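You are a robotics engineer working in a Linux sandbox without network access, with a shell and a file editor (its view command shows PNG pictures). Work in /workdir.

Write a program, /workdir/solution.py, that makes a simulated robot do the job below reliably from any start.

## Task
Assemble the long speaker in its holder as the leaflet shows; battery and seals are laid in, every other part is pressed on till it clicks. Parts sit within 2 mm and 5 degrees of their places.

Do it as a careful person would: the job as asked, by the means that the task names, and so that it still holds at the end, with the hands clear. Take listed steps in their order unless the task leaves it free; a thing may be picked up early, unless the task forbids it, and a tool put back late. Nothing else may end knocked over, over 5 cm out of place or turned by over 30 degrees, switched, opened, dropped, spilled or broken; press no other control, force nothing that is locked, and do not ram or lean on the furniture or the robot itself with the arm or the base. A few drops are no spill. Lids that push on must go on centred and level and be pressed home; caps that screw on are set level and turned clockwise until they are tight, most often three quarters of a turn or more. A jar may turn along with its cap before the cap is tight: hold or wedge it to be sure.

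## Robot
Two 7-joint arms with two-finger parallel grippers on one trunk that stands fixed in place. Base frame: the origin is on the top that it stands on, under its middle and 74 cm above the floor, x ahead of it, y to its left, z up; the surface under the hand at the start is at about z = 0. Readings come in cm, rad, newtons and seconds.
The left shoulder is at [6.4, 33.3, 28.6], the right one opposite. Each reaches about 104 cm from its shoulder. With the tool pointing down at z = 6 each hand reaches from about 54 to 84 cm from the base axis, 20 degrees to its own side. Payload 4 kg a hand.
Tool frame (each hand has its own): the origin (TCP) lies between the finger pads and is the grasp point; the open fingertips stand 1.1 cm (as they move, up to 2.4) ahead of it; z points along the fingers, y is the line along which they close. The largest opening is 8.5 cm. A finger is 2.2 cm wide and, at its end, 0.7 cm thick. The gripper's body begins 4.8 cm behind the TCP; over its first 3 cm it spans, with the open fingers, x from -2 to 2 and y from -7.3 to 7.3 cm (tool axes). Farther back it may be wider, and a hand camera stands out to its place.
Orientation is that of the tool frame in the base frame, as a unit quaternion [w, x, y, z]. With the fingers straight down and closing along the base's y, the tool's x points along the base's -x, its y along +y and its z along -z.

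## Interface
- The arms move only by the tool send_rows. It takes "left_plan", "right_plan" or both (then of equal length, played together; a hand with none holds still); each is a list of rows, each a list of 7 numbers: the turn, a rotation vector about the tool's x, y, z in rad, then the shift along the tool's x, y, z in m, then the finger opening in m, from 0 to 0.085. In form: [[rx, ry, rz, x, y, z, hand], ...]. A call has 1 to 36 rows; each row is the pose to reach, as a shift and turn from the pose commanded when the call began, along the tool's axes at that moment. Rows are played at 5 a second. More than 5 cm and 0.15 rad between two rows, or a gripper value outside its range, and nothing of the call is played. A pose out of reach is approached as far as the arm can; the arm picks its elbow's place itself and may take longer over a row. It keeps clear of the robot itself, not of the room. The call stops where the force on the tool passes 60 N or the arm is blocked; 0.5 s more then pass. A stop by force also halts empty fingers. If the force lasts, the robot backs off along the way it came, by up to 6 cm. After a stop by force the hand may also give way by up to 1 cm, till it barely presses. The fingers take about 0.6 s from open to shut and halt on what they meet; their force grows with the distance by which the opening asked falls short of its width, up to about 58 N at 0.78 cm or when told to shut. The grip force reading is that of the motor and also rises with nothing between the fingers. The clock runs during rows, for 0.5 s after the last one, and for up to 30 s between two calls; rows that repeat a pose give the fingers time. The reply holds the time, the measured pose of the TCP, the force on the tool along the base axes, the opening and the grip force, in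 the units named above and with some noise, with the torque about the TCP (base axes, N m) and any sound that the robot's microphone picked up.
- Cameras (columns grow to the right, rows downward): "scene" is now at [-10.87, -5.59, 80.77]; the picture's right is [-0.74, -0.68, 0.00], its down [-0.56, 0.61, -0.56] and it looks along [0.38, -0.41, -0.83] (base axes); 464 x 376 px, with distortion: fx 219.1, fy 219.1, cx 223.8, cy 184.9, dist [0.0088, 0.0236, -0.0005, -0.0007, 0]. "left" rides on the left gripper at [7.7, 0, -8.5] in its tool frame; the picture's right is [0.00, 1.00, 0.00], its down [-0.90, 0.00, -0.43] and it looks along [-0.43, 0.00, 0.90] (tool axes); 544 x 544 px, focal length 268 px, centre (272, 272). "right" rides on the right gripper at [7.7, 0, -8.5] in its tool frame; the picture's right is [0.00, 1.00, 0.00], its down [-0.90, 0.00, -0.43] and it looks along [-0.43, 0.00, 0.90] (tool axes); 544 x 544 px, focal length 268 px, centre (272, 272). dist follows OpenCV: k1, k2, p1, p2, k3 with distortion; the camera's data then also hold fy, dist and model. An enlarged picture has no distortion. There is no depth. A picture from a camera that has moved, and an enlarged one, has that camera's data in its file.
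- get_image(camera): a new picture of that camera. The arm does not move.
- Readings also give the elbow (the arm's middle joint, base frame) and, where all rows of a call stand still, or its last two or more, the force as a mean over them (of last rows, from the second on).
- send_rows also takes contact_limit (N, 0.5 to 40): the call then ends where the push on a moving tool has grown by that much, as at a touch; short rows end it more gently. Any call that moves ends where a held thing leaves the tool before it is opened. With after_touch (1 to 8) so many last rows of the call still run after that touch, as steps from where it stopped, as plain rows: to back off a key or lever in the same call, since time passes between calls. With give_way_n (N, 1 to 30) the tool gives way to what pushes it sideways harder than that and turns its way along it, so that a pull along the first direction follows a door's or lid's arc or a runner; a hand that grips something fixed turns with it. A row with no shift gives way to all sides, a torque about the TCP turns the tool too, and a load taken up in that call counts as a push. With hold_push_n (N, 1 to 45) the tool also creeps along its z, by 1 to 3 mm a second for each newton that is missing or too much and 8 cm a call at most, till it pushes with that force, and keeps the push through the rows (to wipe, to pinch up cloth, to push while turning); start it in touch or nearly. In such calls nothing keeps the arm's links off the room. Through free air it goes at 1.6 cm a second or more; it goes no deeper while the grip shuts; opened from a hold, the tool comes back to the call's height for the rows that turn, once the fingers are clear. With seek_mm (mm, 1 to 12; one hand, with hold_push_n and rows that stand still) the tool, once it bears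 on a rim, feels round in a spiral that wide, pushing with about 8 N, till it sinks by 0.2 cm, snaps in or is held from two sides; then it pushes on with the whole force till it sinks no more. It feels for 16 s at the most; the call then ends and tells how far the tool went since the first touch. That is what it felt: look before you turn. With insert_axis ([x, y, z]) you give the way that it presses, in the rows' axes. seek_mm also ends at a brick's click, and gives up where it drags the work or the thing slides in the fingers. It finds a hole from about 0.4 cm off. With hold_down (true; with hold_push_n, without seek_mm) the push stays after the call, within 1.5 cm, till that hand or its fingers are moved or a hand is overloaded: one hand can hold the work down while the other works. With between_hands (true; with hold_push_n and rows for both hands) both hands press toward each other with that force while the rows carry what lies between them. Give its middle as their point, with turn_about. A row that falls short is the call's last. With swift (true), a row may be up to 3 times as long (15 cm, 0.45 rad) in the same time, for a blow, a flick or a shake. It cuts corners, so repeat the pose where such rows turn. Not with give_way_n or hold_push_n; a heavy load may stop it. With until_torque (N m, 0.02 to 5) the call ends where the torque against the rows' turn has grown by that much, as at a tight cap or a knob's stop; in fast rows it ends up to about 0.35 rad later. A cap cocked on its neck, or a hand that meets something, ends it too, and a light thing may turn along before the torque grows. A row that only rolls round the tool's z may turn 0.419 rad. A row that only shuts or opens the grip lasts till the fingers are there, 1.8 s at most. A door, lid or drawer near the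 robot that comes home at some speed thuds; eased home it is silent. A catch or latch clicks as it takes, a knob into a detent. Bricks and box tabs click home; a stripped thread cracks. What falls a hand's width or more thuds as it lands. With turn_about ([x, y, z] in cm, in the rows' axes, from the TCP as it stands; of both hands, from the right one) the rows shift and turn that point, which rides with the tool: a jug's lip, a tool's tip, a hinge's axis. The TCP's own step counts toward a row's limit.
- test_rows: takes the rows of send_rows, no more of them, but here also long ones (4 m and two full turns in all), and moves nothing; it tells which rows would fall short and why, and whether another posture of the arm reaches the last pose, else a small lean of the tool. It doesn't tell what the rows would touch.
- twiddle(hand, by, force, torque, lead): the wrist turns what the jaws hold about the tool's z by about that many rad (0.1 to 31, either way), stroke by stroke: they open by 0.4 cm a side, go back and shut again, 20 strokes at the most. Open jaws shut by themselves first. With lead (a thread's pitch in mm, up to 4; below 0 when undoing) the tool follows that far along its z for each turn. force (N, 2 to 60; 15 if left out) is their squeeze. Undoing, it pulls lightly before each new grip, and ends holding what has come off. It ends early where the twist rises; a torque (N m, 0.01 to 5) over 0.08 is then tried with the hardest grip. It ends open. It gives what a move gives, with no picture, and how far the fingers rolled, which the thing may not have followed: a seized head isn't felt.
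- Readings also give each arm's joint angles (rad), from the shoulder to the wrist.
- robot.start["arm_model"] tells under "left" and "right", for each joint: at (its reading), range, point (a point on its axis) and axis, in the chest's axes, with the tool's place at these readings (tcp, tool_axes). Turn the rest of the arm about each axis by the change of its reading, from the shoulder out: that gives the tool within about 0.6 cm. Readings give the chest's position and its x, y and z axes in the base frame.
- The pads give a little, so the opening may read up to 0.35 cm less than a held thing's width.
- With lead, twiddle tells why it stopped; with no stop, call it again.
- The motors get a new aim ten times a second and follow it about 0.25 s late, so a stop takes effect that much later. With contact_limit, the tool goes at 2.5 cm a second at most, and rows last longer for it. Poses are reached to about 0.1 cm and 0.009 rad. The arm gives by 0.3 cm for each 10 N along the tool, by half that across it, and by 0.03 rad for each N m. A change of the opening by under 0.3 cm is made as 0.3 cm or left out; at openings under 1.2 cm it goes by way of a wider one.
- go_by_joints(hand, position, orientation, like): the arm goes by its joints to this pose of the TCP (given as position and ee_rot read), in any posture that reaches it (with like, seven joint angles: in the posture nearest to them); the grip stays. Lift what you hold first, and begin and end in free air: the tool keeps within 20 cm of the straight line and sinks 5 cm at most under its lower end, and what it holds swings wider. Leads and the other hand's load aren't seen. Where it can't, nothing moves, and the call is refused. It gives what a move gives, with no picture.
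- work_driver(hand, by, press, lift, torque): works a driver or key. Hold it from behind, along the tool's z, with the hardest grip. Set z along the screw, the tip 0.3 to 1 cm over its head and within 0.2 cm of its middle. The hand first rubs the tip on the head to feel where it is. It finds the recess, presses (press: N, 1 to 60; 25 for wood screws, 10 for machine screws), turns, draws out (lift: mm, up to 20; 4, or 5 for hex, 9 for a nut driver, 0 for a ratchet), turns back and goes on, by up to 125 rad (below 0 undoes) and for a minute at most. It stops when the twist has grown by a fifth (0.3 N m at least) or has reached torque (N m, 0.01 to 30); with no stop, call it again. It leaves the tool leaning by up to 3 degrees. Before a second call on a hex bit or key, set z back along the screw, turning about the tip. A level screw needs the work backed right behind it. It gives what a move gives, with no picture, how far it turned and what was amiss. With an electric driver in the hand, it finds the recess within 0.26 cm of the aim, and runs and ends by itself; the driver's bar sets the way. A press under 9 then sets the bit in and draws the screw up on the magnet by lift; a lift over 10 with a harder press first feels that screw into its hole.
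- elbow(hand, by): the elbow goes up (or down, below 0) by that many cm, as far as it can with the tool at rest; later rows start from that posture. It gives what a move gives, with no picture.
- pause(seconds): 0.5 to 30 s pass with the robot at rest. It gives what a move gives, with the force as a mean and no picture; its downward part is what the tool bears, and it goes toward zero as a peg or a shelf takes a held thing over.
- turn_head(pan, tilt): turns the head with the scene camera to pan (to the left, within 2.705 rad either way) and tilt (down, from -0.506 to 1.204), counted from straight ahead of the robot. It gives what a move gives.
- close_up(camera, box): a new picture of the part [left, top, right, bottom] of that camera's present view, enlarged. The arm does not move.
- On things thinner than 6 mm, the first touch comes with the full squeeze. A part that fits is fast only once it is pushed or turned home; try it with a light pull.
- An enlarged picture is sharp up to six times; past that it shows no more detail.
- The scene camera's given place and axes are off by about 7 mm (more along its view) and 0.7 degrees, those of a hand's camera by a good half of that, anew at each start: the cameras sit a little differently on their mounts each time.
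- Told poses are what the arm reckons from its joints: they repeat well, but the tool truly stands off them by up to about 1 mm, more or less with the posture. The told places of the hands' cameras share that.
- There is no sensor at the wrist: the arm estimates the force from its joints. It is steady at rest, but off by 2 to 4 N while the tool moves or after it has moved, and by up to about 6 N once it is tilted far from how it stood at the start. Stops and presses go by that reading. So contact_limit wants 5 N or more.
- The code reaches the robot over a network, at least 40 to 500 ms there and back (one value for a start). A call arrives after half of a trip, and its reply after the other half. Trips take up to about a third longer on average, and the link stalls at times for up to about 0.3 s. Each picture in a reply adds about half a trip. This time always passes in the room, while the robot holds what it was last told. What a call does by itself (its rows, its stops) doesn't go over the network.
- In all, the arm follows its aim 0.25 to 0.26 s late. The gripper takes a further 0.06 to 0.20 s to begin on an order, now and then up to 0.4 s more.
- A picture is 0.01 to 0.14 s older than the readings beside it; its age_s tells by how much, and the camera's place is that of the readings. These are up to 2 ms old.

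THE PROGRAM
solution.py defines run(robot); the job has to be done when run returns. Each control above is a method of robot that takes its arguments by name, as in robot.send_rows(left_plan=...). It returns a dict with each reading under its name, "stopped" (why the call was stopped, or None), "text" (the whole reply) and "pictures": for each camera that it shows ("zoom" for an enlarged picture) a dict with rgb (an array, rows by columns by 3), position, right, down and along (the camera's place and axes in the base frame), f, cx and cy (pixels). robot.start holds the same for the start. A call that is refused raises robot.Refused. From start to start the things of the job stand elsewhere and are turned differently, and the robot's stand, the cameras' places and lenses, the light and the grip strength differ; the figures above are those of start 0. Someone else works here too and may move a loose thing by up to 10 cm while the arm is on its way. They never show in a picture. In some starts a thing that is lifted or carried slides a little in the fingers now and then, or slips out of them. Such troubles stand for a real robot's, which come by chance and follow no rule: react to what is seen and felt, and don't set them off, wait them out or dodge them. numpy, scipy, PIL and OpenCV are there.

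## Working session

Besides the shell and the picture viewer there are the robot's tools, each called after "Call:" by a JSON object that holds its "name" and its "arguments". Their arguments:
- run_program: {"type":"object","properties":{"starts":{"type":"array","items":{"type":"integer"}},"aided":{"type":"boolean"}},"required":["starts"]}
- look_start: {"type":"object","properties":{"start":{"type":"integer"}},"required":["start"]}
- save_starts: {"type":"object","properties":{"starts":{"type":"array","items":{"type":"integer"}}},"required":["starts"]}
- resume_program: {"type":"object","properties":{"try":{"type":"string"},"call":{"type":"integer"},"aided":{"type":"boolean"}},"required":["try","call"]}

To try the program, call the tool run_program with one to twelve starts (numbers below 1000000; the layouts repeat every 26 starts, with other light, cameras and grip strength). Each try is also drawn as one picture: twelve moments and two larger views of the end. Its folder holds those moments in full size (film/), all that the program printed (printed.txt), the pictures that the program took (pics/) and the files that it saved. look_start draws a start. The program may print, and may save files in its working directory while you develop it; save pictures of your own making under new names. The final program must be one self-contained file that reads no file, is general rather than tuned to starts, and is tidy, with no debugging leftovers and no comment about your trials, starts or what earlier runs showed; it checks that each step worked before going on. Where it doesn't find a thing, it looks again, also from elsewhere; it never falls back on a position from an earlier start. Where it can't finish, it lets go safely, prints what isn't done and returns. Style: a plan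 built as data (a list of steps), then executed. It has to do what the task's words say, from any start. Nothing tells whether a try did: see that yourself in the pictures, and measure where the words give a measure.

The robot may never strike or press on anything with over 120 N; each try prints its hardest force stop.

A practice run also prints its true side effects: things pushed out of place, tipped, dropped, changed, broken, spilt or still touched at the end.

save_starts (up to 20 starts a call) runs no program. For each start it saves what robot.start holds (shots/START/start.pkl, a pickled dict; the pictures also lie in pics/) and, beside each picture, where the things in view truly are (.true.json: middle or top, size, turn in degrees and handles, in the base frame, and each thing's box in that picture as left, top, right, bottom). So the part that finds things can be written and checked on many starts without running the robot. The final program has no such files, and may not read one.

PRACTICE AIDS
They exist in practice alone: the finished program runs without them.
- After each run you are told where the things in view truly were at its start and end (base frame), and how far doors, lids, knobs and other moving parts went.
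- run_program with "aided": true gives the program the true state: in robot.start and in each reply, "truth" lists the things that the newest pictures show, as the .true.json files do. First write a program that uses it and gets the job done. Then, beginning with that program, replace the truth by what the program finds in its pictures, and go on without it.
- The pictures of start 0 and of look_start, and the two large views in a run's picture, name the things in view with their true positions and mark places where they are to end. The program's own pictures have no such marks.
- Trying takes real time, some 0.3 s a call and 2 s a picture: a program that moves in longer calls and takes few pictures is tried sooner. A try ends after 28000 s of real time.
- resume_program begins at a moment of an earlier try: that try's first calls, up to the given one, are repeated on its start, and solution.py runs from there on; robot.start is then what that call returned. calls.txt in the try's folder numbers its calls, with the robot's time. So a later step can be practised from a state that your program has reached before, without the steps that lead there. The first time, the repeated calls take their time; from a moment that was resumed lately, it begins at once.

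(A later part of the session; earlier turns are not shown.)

```bash
cd /workdir && cat src/a_geom.py src/f_survey.py
```

```text
"""Assembles the long speaker in its holder, step by step as the leaflet shows.

Lengths are in cm and angles in rad unless a name says otherwise. A pose is a 4 x 4 matrix.
"""
from copy import copy
from dataclasses import astuple, dataclass, replace
from functools import cache, cached_property
from itertools import chain, islice, product, takewhile

import cv2
import numpy as np
from scipy import fft
from scipy.spatial.transform import Rotation


# ---------------------------------------------------------------- poses

def turn(axis, angle):
    cos, sin = np.cos(angle), np.sin(angle)
    if axis == "y":
        return np.array([[cos, 0, sin], [0, 1, 0], [-sin, 0, cos]])
    return np.array([[cos, -sin, 0], [sin, cos, 0], [0, 0, 1]])


def pose(position=(0, 0, 0), axes=None):
    result = np.eye(4)
    result[:3, 3] = position
    if axes is not None:
        result[:3, :3] = axes
    return result


def flat_pose(x, y, z, yaw):
    return pose((x, y, z), turn("z", yaw))


def nudge(step):
    """The pose for a step (x, y, z, rotation vector)."""
    return pose(step[:3], Rotation.from_rotvec(step[3:]).as_matrix())


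def step_of(frame):
    return np.r_[frame[:3, 3], Rotation.from_matrix(frame[:3, :3]).as_rotvec()]


def inverse(frame):
    return pose(-frame[:3, :3].T @ frame[:3, 3], frame[:3, :3].T)


def carry(frame, points):
    return np.asarray(points, float) @ frame[:3, :3].T + frame[:3, 3]


def shifted(frame, by):
    return pose(frame[:3, 3] + by, frame[:3, :3])


def at_height(frame, height):
    return pose((*frame[:2, 3], height), frame[:3, :3])


def on_table(frame):
    return flat_pose(*frame[:2, 3], 0, yaw_of(frame))


def yaw_of(frame):
    return np.arctan2(frame[1, 0], frame[0, 0])


def tilt_of(frame):
    return np.arccos(np.clip(frame[2, 2], -1, 1))


def angle_between(first, second):
    return np.linalg.norm(step_of(inverse(first) @ second)[3:])


def turned_about(frame, point, rotation):
    """The frame after a turn, given as a rotation vector, about a point of its own."""
    centre = carry(frame, point)
    return nudge(np.r_[centre, rotation]) @ shifted(frame, -centre)


def facing(direction):
    """Axes whose z points in the direction, and whose y is level."""
    return turn("z", np.arctan2(direction[1], direction[0])) @ turn("y", np.arctan2(np.hypot(*direction[:2]), direction[2]))


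def gap(first, second):
    """The distance between two poses, seen from above."""
    return np.linalg.norm(first[:2, 3] - second[:2, 3])


def unit(vectors):
    return vectors / np.maximum(np.linalg.norm(vectors, axis=-1, keepdims=True), 1e-9)


# ---------------------------------------------------------------- shapes

UP = np.array([0.0, 0.0, 1.0])


@dataclass(frozen=True)
class Block:
    """An upright prism over a rectangle with round corners; holes are blocks taken out of it."""
    x: float
    y: float
    length: float
    width: float
    foot: float
    top: float
    corner: float = 0.0
    bevel: float = 0.0
    holes: tuple = ()
    edges: str = "top foot side"
    colour: str = ""

    def moved(self, x, y, z):
        return replace(self, x=self.x + x, y=self.y + y, foot=self.foot + z, top=self.top + z,
                       holes=tuple(hole.moved(x, y, z) for hole in self.holes))

    @property
    def low(self):
        return np.array([self.x - self.length / 2, self.y - self.width / 2, self.foot])

    @property
    def high(self):
        return np.array([self.x + self.length / 2, self.y + self.width / 2, self.top])

    def outside(self, points):
        """How far points lie outside the outline, seen from above."""
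        a = np.abs(points[..., 0] - self.x) - self.length / 2 + self.corner
        b = np.abs(points[..., 1] - self.y) - self.width / 2 + self.corner
        side = np.hypot(np.maximum(a, 0), np.maximum(b, 0)) + np.minimum(np.maximum(a, b), 0) - self.corner
        for hole in self.holes:
            side = np.maximum(side, -hole.outside(points))
        return side

    def distance(self, points):
        side = self.outside(points)
        level = np.maximum(self.foot - points[..., 2], points[..., 2] - self.top)
        return np.hypot(np.maximum(side, 0), np.maximum(level, 0)) + np.minimum(np.maximum(side, level), 0)

    def hides(self, eye, points, grow=-0.02):
        """Which of the points the block hides from the eye."""
        rays = eye - points + 1e-9
        a, b = (self.low - grow - points) / rays, (self.high + grow - points) / rays
        enter = np.maximum(np.minimum(a, b).max(1), 0.004)
        leave = np.minimum(np.maximum(a, b).min(1), 1.0)
        hidden = enter < leave
        along = enter[hidden, None] + (leave - enter)[hidden, None] * np.linspace(0.01, 0.99, 7)
        inner = points[hidden, None] + along[..., None] * rays[hidden, None]
        hidden[hidden] = (self.outside(inner) < grow).any(1)
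        return hidden

    def outline(self, spacing):
        """Points round the outline, with their outward normals."""
        half = np.array([self.length, self.width]) / 2 - self.corner
        corners = half * np.array([[1, 1], [-1, 1], [-1, -1], [1, -1]])
        points, angles = [], []
        for k in range(4):
            start, end = corners[k - 1], corners[k]
            for t in spread(np.linalg.norm(end - start), spacing):
                points.append(start + (end - start) * t)
                angles.append(k * np.pi / 2)
            for t in spread(self.corner * np.pi / 2, spacing):
                points.append(end)
                angles.append((k + t) * np.pi / 2)
        normals = np.c_[np.cos(angles), np.sin(angles), np.zeros(len(angles))]
        return np.c_[np.reshape(points, (-1, 2)) + (self.x, self.y), normals[:, 2]] + self.corner * normals, normals

    def skin(self, spacing):
        """Points all over the block's surface."""
        heights = np.linspace(self.foot, self.top, int((self.top - self.foot) / spacing) + 2)
        faces = grid(self.low, self.high, (spacing, spacing, 99))
        return np.vstack([faces[self.outside(faces) <= 0], *(self.outline(spacing)[0] + height * UP for height in heights)])

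    def edge_samples(self, spacing, sign=1):
        """Rows of (core point, one face's normal, the other's, radius) along the block's edges."""
        points, normals = self.outline(spacing)
        normals = normals * sign
        rows = []
        for name, level, face in (("top", self.top, UP), ("foot", self.foot, -UP)):
            if name in self.edges:
                core = points + level * UP - self.bevel * (normals + face)
                rows.append(np.c_[core, normals, np.tile(np.r_[face, self.bevel], (len(core), 1))])
        if "side" in self.edges and sign > 0:
            radius, height = max(self.corner, self.bevel), self.top - self.foot - 2 * self.bevel
            for a, b in ((1, 1), (-1, 1), (-1, -1), (1, -1)):
                x, y = self.x + a * (self.length / 2 - radius), self.y + b * (self.width / 2 - radius)
                for t in spread(height, spacing):
                    rows.append([[x, y, self.foot + self.bevel + t * height, a, 0, 0, 0, b, 0, radius]])
        rows += [hole.edge_samples(spacing, -1) for hole in self.holes]
        return np.vstack(rows) if rows else np.zeros((0, 10))


def spread(length, spacing):
    count = int(length / spacing + 0.4321)
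    return (np.arange(count) + 0.5) / max(count, 1)


def grid(low, high, spacing):
    """Points that fill a box up to its sides, no farther apart than the spacing."""
    counts = np.ceil((high - low) / spacing).astype(int) + 1
    return np.stack(np.meshgrid(*map(np.linspace, low, high, counts)), axis=-1).reshape(-1, 3)


def rod(x, y, diameter, foot, top, **rest):
    return Block(x, y, diameter, diameter, foot, top, diameter / 2, **rest)


class Shape:
    """A body made of blocks, with its edges sampled at a spacing."""

    def __init__(self, spacing, *blocks):
        self.spacing, self.blocks = spacing, blocks
        self.samples = np.vstack([block.edge_samples(spacing) for block in blocks])
        self.low, self.high = np.min([block.low for block in blocks], 0), np.max([block.high for block in blocks], 0)
        self.middle = (self.low + self.high) / 2
        self.corners = grid(self.low, self.high, 999)
        self.radius = np.linalg.norm(self.high - self.low) / 2
        self.box = Block(*self.middle[:2], *(self.high - self.low)[:2], self.low[2], self.high[2])

    @cached_property
    def solids(self):
        """The blocks, with all that have no holes rolled into one whose measures are arrays."""
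        plain = [astuple(block)[:7] for block in self.blocks if not block.holes]
        return [block for block in self.blocks if block.holes] + ([Block(*np.transpose(plain))] if plain else [])

    def distance(self, points):
        return np.min([block.distance(points[:, None]).min(1) for block in self.solids], axis=0)

    def hides(self, eye, points, grow=-0.02):
        hidden = self.box.hides(eye, points, max(grow, 0.01))
        if hidden.any():
            hidden[hidden] = np.any([block.hides(eye, points[hidden], grow) for block in self.blocks], axis=0)
        return hidden

    @cached_property
    def hull(self):
        return Shape(50.0, self.box)

    @cached_property
    def sketch(self):
        """The shape with every edge that a picture might show, clear or not."""
        return Shape(self.spacing, *(replace(block, edges="top foot side") for block in self.blocks))

    @cached_property
    def skin(self):
        return np.vstack([block.skin(max(self.radius / 30, 0.14)) for block in self.blocks])

    @cached_property
    def paint(self):
        """For each colour, points on the faces that have it."""
        return {colour: np.vstack([block.skin(self.radius / 12) for block in self.blocks if block.colour == colour])
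                for colour in {block.colour for block in self.blocks} - {""}}

    def edges_seen(self, eye):
        """Points and directions of the edges that an eye (in the shape's frame) sees."""
        core, first, second = self.samples[:, :3], self.samples[:, 3:6], self.samples[:, 6:9]
        radius = self.samples[:, 9]
        sight, along, middle = unit(eye - core), np.cross(first, second), unit(first + second)
        faces = ((first * sight).sum(1) > 0).astype(int) + ((second * sight).sum(1) > 0)
        grazing = unit(np.cross(along, sight))
        grazing *= np.sign((grazing * middle).sum(1, keepdims=True))
        points = core + radius[:, None] * np.where(faces[:, None] == 1, grazing, middle)
        keep = (faces == 1) | (faces == 2) & (radius < 0.13)
        keep[keep] = ~self.hides(eye, points[keep] + 0.02 * sight[keep], -0.02 - self.blocks[0].bevel / 3)
        return points[keep], along[keep]


# ---------------------------------------------------------------- finding things on the table

# For each colour: the logarithms of red and of blue over green (up to twice these), their leeway, and green's range.
COLOURS = {"orange": ((0.5, -0.65), 0.4, 40, 230), "red": ((0.6, -0.12), 0.4, 12, 160),
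           "blue": ((-0.45, 0.38), 0.42, 30, 230), "green": ((-0.65, -0.45), 0.45, 30, 210),
           "copper": ((0.35, -0.55), 0.5, 25, 261), "black": ((0, -0.03), 0.3, 0, 145),
           "white": ((0, -0.05), 0.27, 90, 261)}
FIRST_OUTLOOKS = [(side, pose((38.3, y, 43.5), turn("z", np.pi) @ DOWN))
                  for side, y in (("right", -25), ("right", -10), ("left", 10), ("right", -35))]


@cache
def outlooks():
    """Hands and tool poses from which to look over the table."""
    return [(side, pose(SHOULDER[side] * (1, 1, 0) + turn("z", swing) @ (out, 0, height), turn("z", swing + yaw) @ DOWN))
            for side in SHOULDER for swing in np.linspace(-2.1, 2.1, 15)
            for out, height in ((27, 26), (27, 38), (37, 38), (44, 24), (54, 20)) for yaw in (np.pi, 2.1, -2.1, 1.2, -1.2)]


def in_sight(tool, spots, things):
    """How well the camera on a tool at this pose would see each of the spots, from 0 to 1."""
    camera, spots = tool @ MOUNT, spots + 0.5 * UP
    local, rays = carry(inverse(camera), spots), camera[:3, 3] - spots
    worth = (np.abs(local[:, :2]).max(1) < 0.9 * local[:, 2]) * np.clip(55 * rays[:, 2] / (rays ** 2).sum(1), 0, 1) ** 2
    for shape, frame in [(gripper_shape(WIDE_OPEN), tool), *things]:
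        back, seen = inverse(frame), worth > 0
        worth[seen] *= ~shape.hides(carry(back, camera[:3, 3]), carry(back, spots[seen]), 0.2)
    return worth


def likely_places(view, shape, turns, spots):
    """Frames on the table among the spots where the view's edges are like those of the shape; the best first."""
    cell = 0.13 if shape.radius < 6 else 0.3
    low, high = spots[:, :2].min(0) - shape.radius - 1, spots[:, :2].max(0) + shape.radius + 1
    axes = [a + cell * np.arange(fft.next_fast_len(int((b - a) / cell))) for a, b in zip(low, high)]
    cells = np.stack(np.meshgrid(*axes), axis=-1)
    points, directions = shape.edges_seen(1e4 * UP)
    yaws = np.linspace(0, 2 * np.pi / turns, 1 if turns == ROUND else int(min(3 * shape.radius / cell, 72) / turns), endpoint=False)
    levels = np.round(points[:, 2] / 0.7)
    layers = [(here, edge_spectrum(view, np.dstack([cells, np.full(cells.shape[:2], points[here, 2].mean())])))
              for here in (levels == level for level in set(levels)) if here.mean() > 0.15]
    best, best_yaw = np.zeros((2, *cells.shape[:2]))
    for yaw in yaws:
        back = turn("z", -yaw)
        scores = fft.ifft2(sum(field * pattern_spectrum(points[here] @ back / cell, directions[here] @ back, field.shape)
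                               for here, field in layers)).real
        best, best_yaw = np.maximum(scores, best), np.where(scores > best, yaw, best_yaw)
    peaks = map(tuple, np.argwhere((best == cv2.dilate(best, np.ones((9, 9)))) & (best > 0.08 * len(points))))
    frames = [flat_pose(*cells[peak], 0, best_yaw[peak]) for peak in sorted(peaks, key=lambda peak: -best[peak])]
    return [frame for frame in frames if np.linalg.norm(spots - frame[:3, 3], axis=1).min() < 2.2]


def edge_spectrum(view, points):
    """The spectrum of the unexplained edges that the view shows on a flat grid of points."""
    pixels = view.project(points)
    edges = edge_field(sample(view.tone, pixels)) * view.unexplained(pixels)[..., None]
    return fft.fft2(cv2.GaussianBlur(edges, (0, 0), 0.9).view(np.complex64)[..., 0])


def pattern_spectrum(points, directions, size):
    """What to multiply an edge spectrum by, to match it with edges at these points of its grid."""
    pattern = np.zeros(size, np.complex64)
    columns, rows, _ = np.rint(points).astype(int).T
    np.add.at(pattern, (rows, columns), -doubled(directions) @ (1, 1j))
    return fft.fft2(pattern).conj()


def colours_fit(view, shape, frame, may_be_hidden=False):
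    """Whether the shape's faces are in view and have their colours, glare aside."""
    eye = carry(inverse(frame), view.eye)
    for colour, points in shape.paint.items():
        points = carry(frame, points[~shape.hides(eye, points)])
        seen = view.shows(points)
        hidden = seen.sum() <= 0.4 * len(seen)
        if len(points) < 5 or hidden and may_be_hidden:
            continue
        if hidden:
            return False
        red, green, blue = sample(view.rgb, view.project(points[None, seen]))[0].T + 5.0
        hue, leeway, darkest, brightest = COLOURS[colour]
        off = np.linalg.norm(np.log([red / green, blue / green]).T[:, None] - np.outer(np.linspace(1, 2, 9), hue), axis=2)
        if np.mean((off.min(1) < leeway) & (darkest < green) & (green < brightest)) < 0.3:
            return False
    return True


def sightings(view, shape, turns, spots):
    """Fits of the shape to unknown things that the view shows upright on the table; the best borne out first."""
    likely = (frame for frame in likely_places(view, shape, turns, spots)
              if clearance(as_balls(carry(frame, [shape.high[2] * UP])), view.known) > 0.25 and colours_fit(view, shape, frame))
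    frames = [fit([view], shape, frame, lying_leeway(turns), reach=0.3).frame for frame in islice(likely, 6)]
    return sorted((Fit(frame, view.evidence(shape, frame)) for frame in frames), key=lambda found: -found.match)


def locate(view, kind, frame):
    """Fits the kind to what lies upright near the frame, and tells how well the view bears that out."""
    frame = find([view], kind.shape, frame, lying_leeway(kind.turns)).frame
    return Fit(frame, view.evidence(kind.shape, frame))


def recognise(view, kind, place):
    """The best fit of the kind to what lies upright on the table near the place."""
    spots = place * (1, 1, 0) + lattice(*[np.linspace(-0.6, 0.6, 5) * kind.shape.radius] * 2)
    fits = [locate(view, kind, seen.frame @ flat_pose(0, 0, 0, yaw))
            for seen in sightings(view, kind.shape, kind.turns, spots)[:1]
            for yaw in ((0, np.pi) if kind.turns == 1 else (0,))]
    return max(fits, key=lambda found: found.match, default=Fit(pose(place), 0.0))


def lying_leeway(turns):
    """How far a thing on the table may be from where it seems to lie."""
    return 0.3, 0.3, 0.03, 0.003, 0.003, 0.08 * (turns != ROUND)


def lattice(xs, ys):
    return np.array([(x, y, 0) for x in xs for y in ys], float)
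```

```bash
cd /workdir && cat src/c_vision.py; cat dev/t35.py; sed -n 1,60p dev/t26.py; cat dev/lab2.py | head -60; cat dev/drop.py
```

```text
# ---------------------------------------------------------------- fitting shapes to pictures

def camera_pose(picture):
    left, _, right = np.linalg.svd(np.c_[picture["right"], picture["down"], picture["along"]])
    return pose(picture["position"], left @ right)


class View:
    """A picture with its camera's pose, and the known (shape, frame) pairs that may hide things in it."""

    def __init__(self, picture, camera, known=()):
        self.rgb, self.camera, self.known, self.mask = picture["rgb"], camera, list(known), None
        self.eye, self.size = camera[:3, 3], np.array(self.rgb.shape[1::-1])
        self.focal, self.centre = picture["f"], np.array([picture["cx"], picture["cy"]]) - 0.5
        self.tone = np.log(cv2.GaussianBlur(self.rgb.astype(np.float32), (0, 0), 0.8) + 20)

    def among(self, things):
        """The same view with more things known."""
        view = copy(self)
        view.known, view.mask = self.known + list(things), None
        return view

    def depth(self, points):
        return np.maximum((points - self.eye) @ self.camera[:3, 2], 1e-3)

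    def project(self, points):
        return self.centre + self.focal * ((points - self.eye) @ self.camera[:3, :2]) / self.depth(points)[..., None]

    def shows(self, points):
        pixels = self.project(points)
        seen = ((pixels > 4) & (pixels < self.size - 5)).all(1)
        for shape, frame in self.known:
            back = inverse(frame)
            seen[seen] = ~shape.hides(carry(back, self.eye), carry(back, points[seen]), 0.06)
        return seen

    def edges(self, shape, frame):
        """The shape's visible edge points, their pixels and the edges' normals in the picture."""
        points, directions = shape.edges_seen(carry(inverse(frame), self.eye))
        points, directions = carry(frame, points), directions @ frame[:3, :3].T
        seen = self.shows(points)
        points, pixels = points[seen], self.project(points[seen])
        tangents = unit(self.project(points + 1e-3 * directions[seen]) - pixels)
        return points, pixels, tangents[:, ::-1] * (-1, 1)

    def unexplained(self, pixels):
        """Which of the pixels are away from the edges of the known things."""
        if self.mask is None:
            self.mask = np.ones(self.tone.shape[:2], np.float32)
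            for shape, frame in self.known:
                points = carry(frame, shape.sketch.edges_seen(carry(inverse(frame), self.eye))[0])
                points = points[self.shows(points + 0.2 * unit(self.eye - points))]
                for pixel, depth in zip(np.rint(self.project(points)).astype(int).tolist(), self.depth(points)):
                    cv2.circle(self.mask, pixel, round(0.16 * self.focal / depth), 0, -1)
        return sample(self.mask, pixels) > 0.5

    def support(self, shape, frame):
        """The normals of the shape's unexplained edge points, how well each is borne out, and their share of all."""
        points, pixels, normals = self.edges(shape, frame)
        fresh = self.unexplained(pixels[None])[0] if len(points) else []
        if sum(fresh) < 6:
            return np.zeros((0, 2)), np.zeros(0), 0.0
        weights = self.nearest_edges(pixels[fresh], normals[fresh], max(0.02 * self.focal / np.median(self.depth(points)), 1))[1]
        return normals[fresh], 3 * weights / (1 + 2 * weights), sum(fresh) / len(shape.edges_seen(carry(inverse(frame), self.eye))[0])

    def evidence(self, shape, frame):
        """How much of the shape the unexplained edges bear out, from 0 to 1, in the direction where that is least."""
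        normals, weights, share = self.support(shape, frame)
        expected = normals.T @ normals + 0.03 * max(len(normals), 1) * np.eye(2)
        return np.linalg.eigvals(np.linalg.solve(expected, (normals.T * weights) @ normals)).real.min() * min(share / 0.6, 1)

    def spot_behind(self, pixel):
        """Where the line of sight through a pixel meets the table or a known thing."""
        ray = self.camera[:3, :3] @ np.r_[(pixel - self.centre) / self.focal, 1]
        points = np.linspace(self.eye, self.eye + ray * self.eye[2] / max(-ray[2], 0.2), 200)[10:]
        inside = np.any([shape.distance(carry(inverse(frame), points)) < 0.2 for shape, frame in self.known], axis=0)
        return points[inside.argmax() if inside.any() else -1]

    def points_at(self, height):
        """For each pixel, the point at that height on its line of sight."""
        pixels = np.stack(np.meshgrid(*map(np.arange, self.size)), axis=-1)
        rays = (pixels - self.centre) / self.focal @ self.camera[:3, :2].T + self.camera[:3, 2]
        return self.eye + rays * (height - self.eye[2]) / rays[..., 2:]

    def apart(self, shape, first, second):
        """How far apart the shape looks in two frames."""
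        points = [carry(frame, shape.corners) for frame in (first, second)]
        pixels = np.linalg.norm(self.project(points[0]) - self.project(points[1]), axis=1)
        return (pixels * self.depth(points[0])).mean() / self.focal

    def nearest_edges(self, pixels, normals, reach):
        """For each pixel, the way along its normal to the likeliest edge, and that edge's weight."""
        span = int(3 * reach) + 3
        steps = np.arange(-span, span + 0.1, 0.5)
        line = pixels[:, None] + steps[:, None] * normals[:, None]
        aside = normals[:, None, ::-1] * (-1, 1)
        profile = np.mean([sample(self.tone, line + k * aside) for k in range(-2, 3)], axis=0)
        slope, steps = np.linalg.norm(profile[:, 4:] - profile[:, :-4], axis=2) / 2, steps[3:-3]
        before, here, after = slope[:, :-2], slope[:, 1:-1], slope[:, 2:]
        weight = (here >= before) * (here > after) * (here > 0.012) * here / (here + 0.06)
        weight = weight * np.exp(-steps ** 2 / (2 * reach ** 2))
        best = np.arange(len(pixels)), weight.argmax(1)
        bend = np.minimum(before[best] - 2 * here[best] + after[best], -1e-9)
        return steps[best[1]] + 0.5 * np.clip(0.5 * (before[best] - after[best]) / bend, -1, 1), weight[best]

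    def agreement(self, shape, frame, pivot, steps, grain):
        """How well the shape's edges lie along those in the picture after each of the pivot's steps."""
        points, _, normals = self.edges(shape, frame)
        if len(points) < 3:
            return np.zeros(len(steps))
        few = slice(None, None, len(points) // 160 + 1)
        local, blur = carry(inverse(pivot), points[few]), grain * self.focal / np.median(self.depth(points))
        moved = carry(pivot, local @ Rotation.from_rotvec(steps[:, 3:]).as_matrix().transpose(0, 2, 1) + steps[:, None, :3])
        pixels = self.project(moved).clip(0, self.size - 1)
        low, high = np.maximum(pixels.min((0, 1)) - 8, 0).astype(int), (pixels.max((0, 1)) + 8).astype(int)
        field = cv2.GaussianBlur(edge_field(self.tone[low[1]:high[1], low[0]:high[0]]), (0, 0), max(blur, 0.5))
        return (sample(field, pixels - low) * doubled(normals[few])).sum(2).mean(1)


def sample(image, pixels):
    return cv2.remap(image, pixels.astype(np.float32), None, cv2.INTER_LINEAR, borderMode=cv2.BORDER_REPLICATE)


def doubled(directions):
    """Directions in a plane with their angles doubled, so that opposite ones are the same."""
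    x, y = directions[..., 0], directions[..., 1]
    return np.stack([x * x - y * y, 2 * x * y], axis=-1)


def edge_field(tone):
    """For each pixel, the doubled normal of the edge through it, as long as the edge is clear (up to 1)."""
    slopes = np.stack([cv2.Sobel(tone, cv2.CV_32F, *order, scale=1 / 8) for order in ((1, 0), (0, 1))], axis=-1)
    strength = np.sqrt((slopes ** 2).sum((2, 3)))
    return doubled(slopes).sum(2) / (strength * (strength + 0.08) + 1e-9)[..., None]


@dataclass
class Fit:
    frame: np.ndarray
    match: float


SCATTER = np.random.default_rng(0).normal(size=(5000, 6))


def find(views, shape, frame, leeway, pivot=None, grain=0.06):
    """The best fit from the frame itself and from the likeliest of many poses round it."""
    pivot = frame if pivot is None else pivot
    steps, starts = SCATTER * leeway, [np.zeros(6)]
    scores = sum(view.agreement(shape, frame, pivot, steps, grain) for view in views)
    for _ in range(3):
        starts.append(steps[scores.argmax()])
        scores[np.linalg.norm((steps - starts[-1]) * (1, 1, 1, 3, 3, 3), axis=1) < 3 * grain] = -1
    return max((fit(views, shape, frame, leeway, pivot, 2 * grain, start) for start in starts), key=lambda found: found.match)


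def fit(views, shape, frame, leeway, pivot=None, reach=0.15, step=(0, 0, 0, 0, 0, 0)):
    """Moves the frame, beginning with the step, till the shape's edges lie on those in the views.

    The leeway tells how far it is likely to move along and about the pivot's axes.
    """
    pivot = frame if pivot is None else pivot
    held, stiffness = inverse(pivot) @ frame, np.diag(1 / np.maximum(leeway, 1e-5) ** 2)
    step, match = np.array(step, float), 0.0
    for width in np.geomspace(reach, 0.02, 5).tolist() + [0.02]:
        now = pivot @ nudge(step)
        rows = np.vstack([edge_rows(view, shape, now @ held, now, width) for view in views])
        if len(rows) < 12:
            return Fit(frame, 0.0)
        slopes, gaps, scales, weights = rows[:, :6], rows[:, 6], rows[:, 7], rows[:, 8]
        change = np.zeros(6)
        for _ in range(4):
            trust = weights / (1 + ((gaps - slopes @ change) / scales) ** 2) * 40 / len(rows) / (scales / 2) ** 2
            change = np.linalg.solve((slopes.T * trust) @ slopes + stiffness, (slopes.T * trust) @ gaps - stiffness @ step)
        step, match = step + change, weights.mean()
    return Fit(pivot @ nudge(step) @ held, match)


def edge_rows(view, shape, frame, pivot, width):
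    """For each edge point: its slopes by a step of the pivot, its gap, the gap's scale and a weight."""
    points, pixels, normals = view.edges(shape, frame)
    if len(points) < 3:
        return np.zeros((0, 9))
    pixel_size = view.depth(points) / view.focal
    reach = max(width / np.median(pixel_size), 1.0)
    gaps, weights = view.nearest_edges(pixels, normals, reach)
    outward = ((pixels - view.centre) * normals).sum(1) / view.focal
    slopes = np.c_[normals, -outward] @ view.camera[:3, :3].T @ pivot[:3, :3]
    return np.c_[slopes, np.cross(carry(inverse(pivot), points), slopes), gaps * pixel_size, reach * pixel_size, weights]
# offline walk of the plan over all layouts (first state of the latest run of each)
from t26 import *
import re
def layouts():
    best={}
    for d in sorted(glob.glob('/workdir/runs/0[4-9]*_start*')):
        n=int(d.split('start')[1]); fs=sorted(glob.glob(d+'/state_*.pkl'),key=lambda f:int(f.split('_')[-1][:-4]))
        if not fs: continue
        st=load(fs[0])
        if len(st['loose'])>=len(best.get(n%26,(0,{'loose':[]}))[1]['loose']) and not st['done']: best[n%26]=(d,st)
    return best
if __name__=='__main__':
  L=layouts(); pick=[int(a) for a in sys.argv[1:]] or sorted(L)
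  for n in pick:
    d,st=L[n]; j=job_of(st); out=[]; t=time.time()
    for step in PLAN:
        if not j.scene.parts(step.kind): out.append(step.name+':MISSING'); j.scene.done+=(step,); continue
        for k in range(3):
            w=j.choose(step)
            if w is None: out.append(step.name+':NONE'); p=j.scene.parts(step.kind)[0]; break
            p=w.part; j.hand=type('H',(),{'side':w.hold.side})
            if w.spot is not None or w.cost>9: out.append('%s:%s%s%d c%.0f g%.1f%s'%(step.name.split()[-1],'' if p.kind is step.kind else 'CLEAR '+p.kind.name,w.hold.side[0],round(np.degrees(w.hold.lean)),w.cost,w.hold.grip.cost,'' if w.spot is None else '>'))
            if w.spot is None: break
            p.frame=on_table(w.spot)
        j.scene.loose.remove(p); j.scene.done+=(step,)
    print(n,st['shell'][:2,3].round(),len(st['loose']),'%.0fs'%(time.time()-t),' | '.join(out),flush=True)
# planning for fallen parts
from lab2 import *
class H: side='right'
def job_of(st):
    j=Job.__new__(Job); j.scene=scene_of(st); j.hand=H; j.failed_holds=[]; return j
def lying(kind,x,y,z,rv,yaw):
    f=flat_pose(0,0,0,np.radians(yaw))@nudge(np.r_[0,0,0,np.radians(rv)]); return shifted(f,np.array([x,y,z])-np.r_[carry(f,kind.shape.middle)[:2],carry(f,kind.shape.skin)[:,2].min()])
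def plan(j,kind,frame,tag=''):
    j.scene.loose=[p for p in j.scene.loose if p.kind is not kind]; p=Part(kind,frame,1); j.scene.loose.append(p); t=time.time()
    step=next(s for s in PLAN if s.kind is kind)
    try:
        w=j.choose(step)
        if w is None: raise Trouble("none")
        g=w.hold.grip
        print(tag,kind.name,'tilt %d'%np.degrees(tilt_of(frame)),'%.1fs cost %.1f'%(time.time()-t,w.cost),w.hold.side,'lean %d w %.1f depth %.2f gcost %.1f y %.1f'%(np.degrees(w.hold.lean),g.width,g.high-g.low,g.cost,g.y),'->',None if w.spot is None else (w.spot[:3,3].round(1),round(np.degrees(lean_of(kind,w.spot))),'drop %.2f'%carry(w.spot,kind.shape.skin)[:,2].min()))
    except Trouble as e: print(tag,kind.name,e,'%.1fs'%(time.time()-t))
    j.scene.loose.remove(p)
if __name__=='__main__':
    j=job_of(load('/workdir/runs/044_start38/034_identify_clip1.pkl')['state'])
    plan(j,CLIP,lying(CLIP,28.9,-37.2,2.8,(0,90,0),-138),'on battery')
    plan(j,CLIP,lying(CLIP,29,-34.2,1.8,(0,0,0),90),'straddling')
    plan(j,CLIP,lying(CLIP,29.7,-39.6,1.2,(0,90,0),-72),'floor')
    for kind,rv in ((CLIP,(0,90,0)),(CLIP,(0,180,0)),(CLIP,(90,0,0)),(MODULE,(90,0,0)),(MODULE,(180,0,0)),(MODULE,(0,90,0)),(BATTERY,(90,0,0)),(BATTERY,(0,20,0)),(DRIVER,(0,59.5,0)),(DRIVER,(0,180,0)),(DISC,(0,180,0)),(DISC,(0,90,0)),(BUTTON,(0,90,0)),(KNOB,(0,90,0)),(KNOB,(0,180,0)),(SEAL,(0,12,0)),(BOARD,(0,15,0)),(BOARD,(70,0,0)),(BAFFLE,(12,0,0)),(GRILLE,(0,5,0))):
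        plan(j,kind,lying(kind,38,-24,0,rv,40))
import sys,pickle,glob,json,os,time
sys.path.insert(0,'/workdir/dev')
for _f in sorted(glob.glob('/workdir/src/*.py')): exec(compile(open(_f).read(),_f,'exec'))
from PIL import Image
from mont import mont
np.set_printoptions(precision=3,suppress=True,linewidth=200)
def kname(k): return k.name.replace(' ','_')
BYNAME={**{k.name:k for k in KINDS},**{kname(k):k for k in KINDS}}
def load(f): return pickle.load(open(f,'rb'))
def overlay(v,objs,name,gamma=.7,scale=1):
    im=(255*(v.rgb/255.)**gamma).astype(np.uint8); im=cv2.resize(im,None,fx=scale,fy=scale,interpolation=cv2.INTER_CUBIC)
    for sh,T in objs:
        for u in (v.edges(sh,T)[1]+.5)*scale-.5: cv2.circle(im,(int(u[0]*16),int(u[1]*16)),12,(255,0,255),-1,cv2.LINE_AA,4)
    Image.fromarray(im).save(name); return name
def kept(f):
    d=load(f); rgb=d['rgb'] if 'rgb' in d else cv2.imdecode(d['png'],1)
    v=View(dict(rgb=rgb,f=d['f'],cx=d['c'][0],cy=d['c'][1]),d['camera'],[(gripper_shape(round(d.get('width',8.5),1)),d['tool'])] if d.get('tool') is not None else []); v.d=d; return v
def scene_of(d):
    s=Scene(); s.loose=[Part(BYNAME[k],f) for k,f in d["loose"] if k in BYNAME]; s.done=tuple(PLAN[:d['done']] if isinstance(d['done'],int) else [x for x in PLAN if x.name in d['done']]); s.shell=d['shell']; s.bench=d['bench']
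    if s.bench is not None: s.furniture+=[(SURROUNDINGS,s.bench)]+[(LEAFLET,f) for f in d['leaf']]
    return s
def ray(v,u): return v.camera[:3,:3]@np.r_[(np.array(u)-v.centre)/v.focal,1]
def ground(v,u,z=0): r=ray(v,u); return v.eye+r*(z-v.eye[2])/r[2]
def tri(*vu):
    A=0;b=0
    for v,u in vu: r=unit(ray(v,u)); M=np.eye(3)-np.outer(r,r); A=A+M; b=b+M@v.eye
    return np.linalg.solve(A,b)

# practice only: random drops over the holder and the shell
SETS=[(PLAN[:5],[],5),(PLAN[:5],[],5),(PLAN[:5],[],5),(PLAN[5:],['battery','battery clip','module'],13)]
SKIP=[]
def SETUP(robot):
    global UNTIL
    for n in range(99):
        try: os.mkdir(f'/workdir/dev/tick/{n}'); break
        except FileExistsError: pass
    rng=np.random.default_rng(int(time.time()*1000)%10**9+n); steps,skip,until=SETS[n%len(SETS)]; LIMIT[0]=2
    if len(steps)>5: steps=[steps[k] for k in sorted(rng.choice(len(steps),5,replace=False))]
    for s in steps:
        a=rng.uniform(0,2*np.pi); r=0 if rng.random()<.25 else rng.uniform(.3,3.5)
        DROPS[s.name]=[((round(r*np.cos(a)*1.3,1),round(r*np.sin(a)*.8,1)),0.05,0)]
    SKIP.extend(skip); LAST[0]['until']=steps[-1]; log('SET',n,DROPS); print('SET',n,{k:tuple(map(float,v[0][0])) for k,v in DROPS.items()})
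_perform=Job.perform
def perform(job,step):
    CURRENT[0]=step
    if step.name in SKIP:
        job.scene.loose=job.scene.loose; return
    _perform(job,step)
    if step is LAST[0]['until']: raise Enough('all drops recovered')
Job.perform=perform
Scene.missing=lambda self,kind: sum(s.kind is kind and s not in self.done for s in PLAN)>len(self.parts(kind))
```

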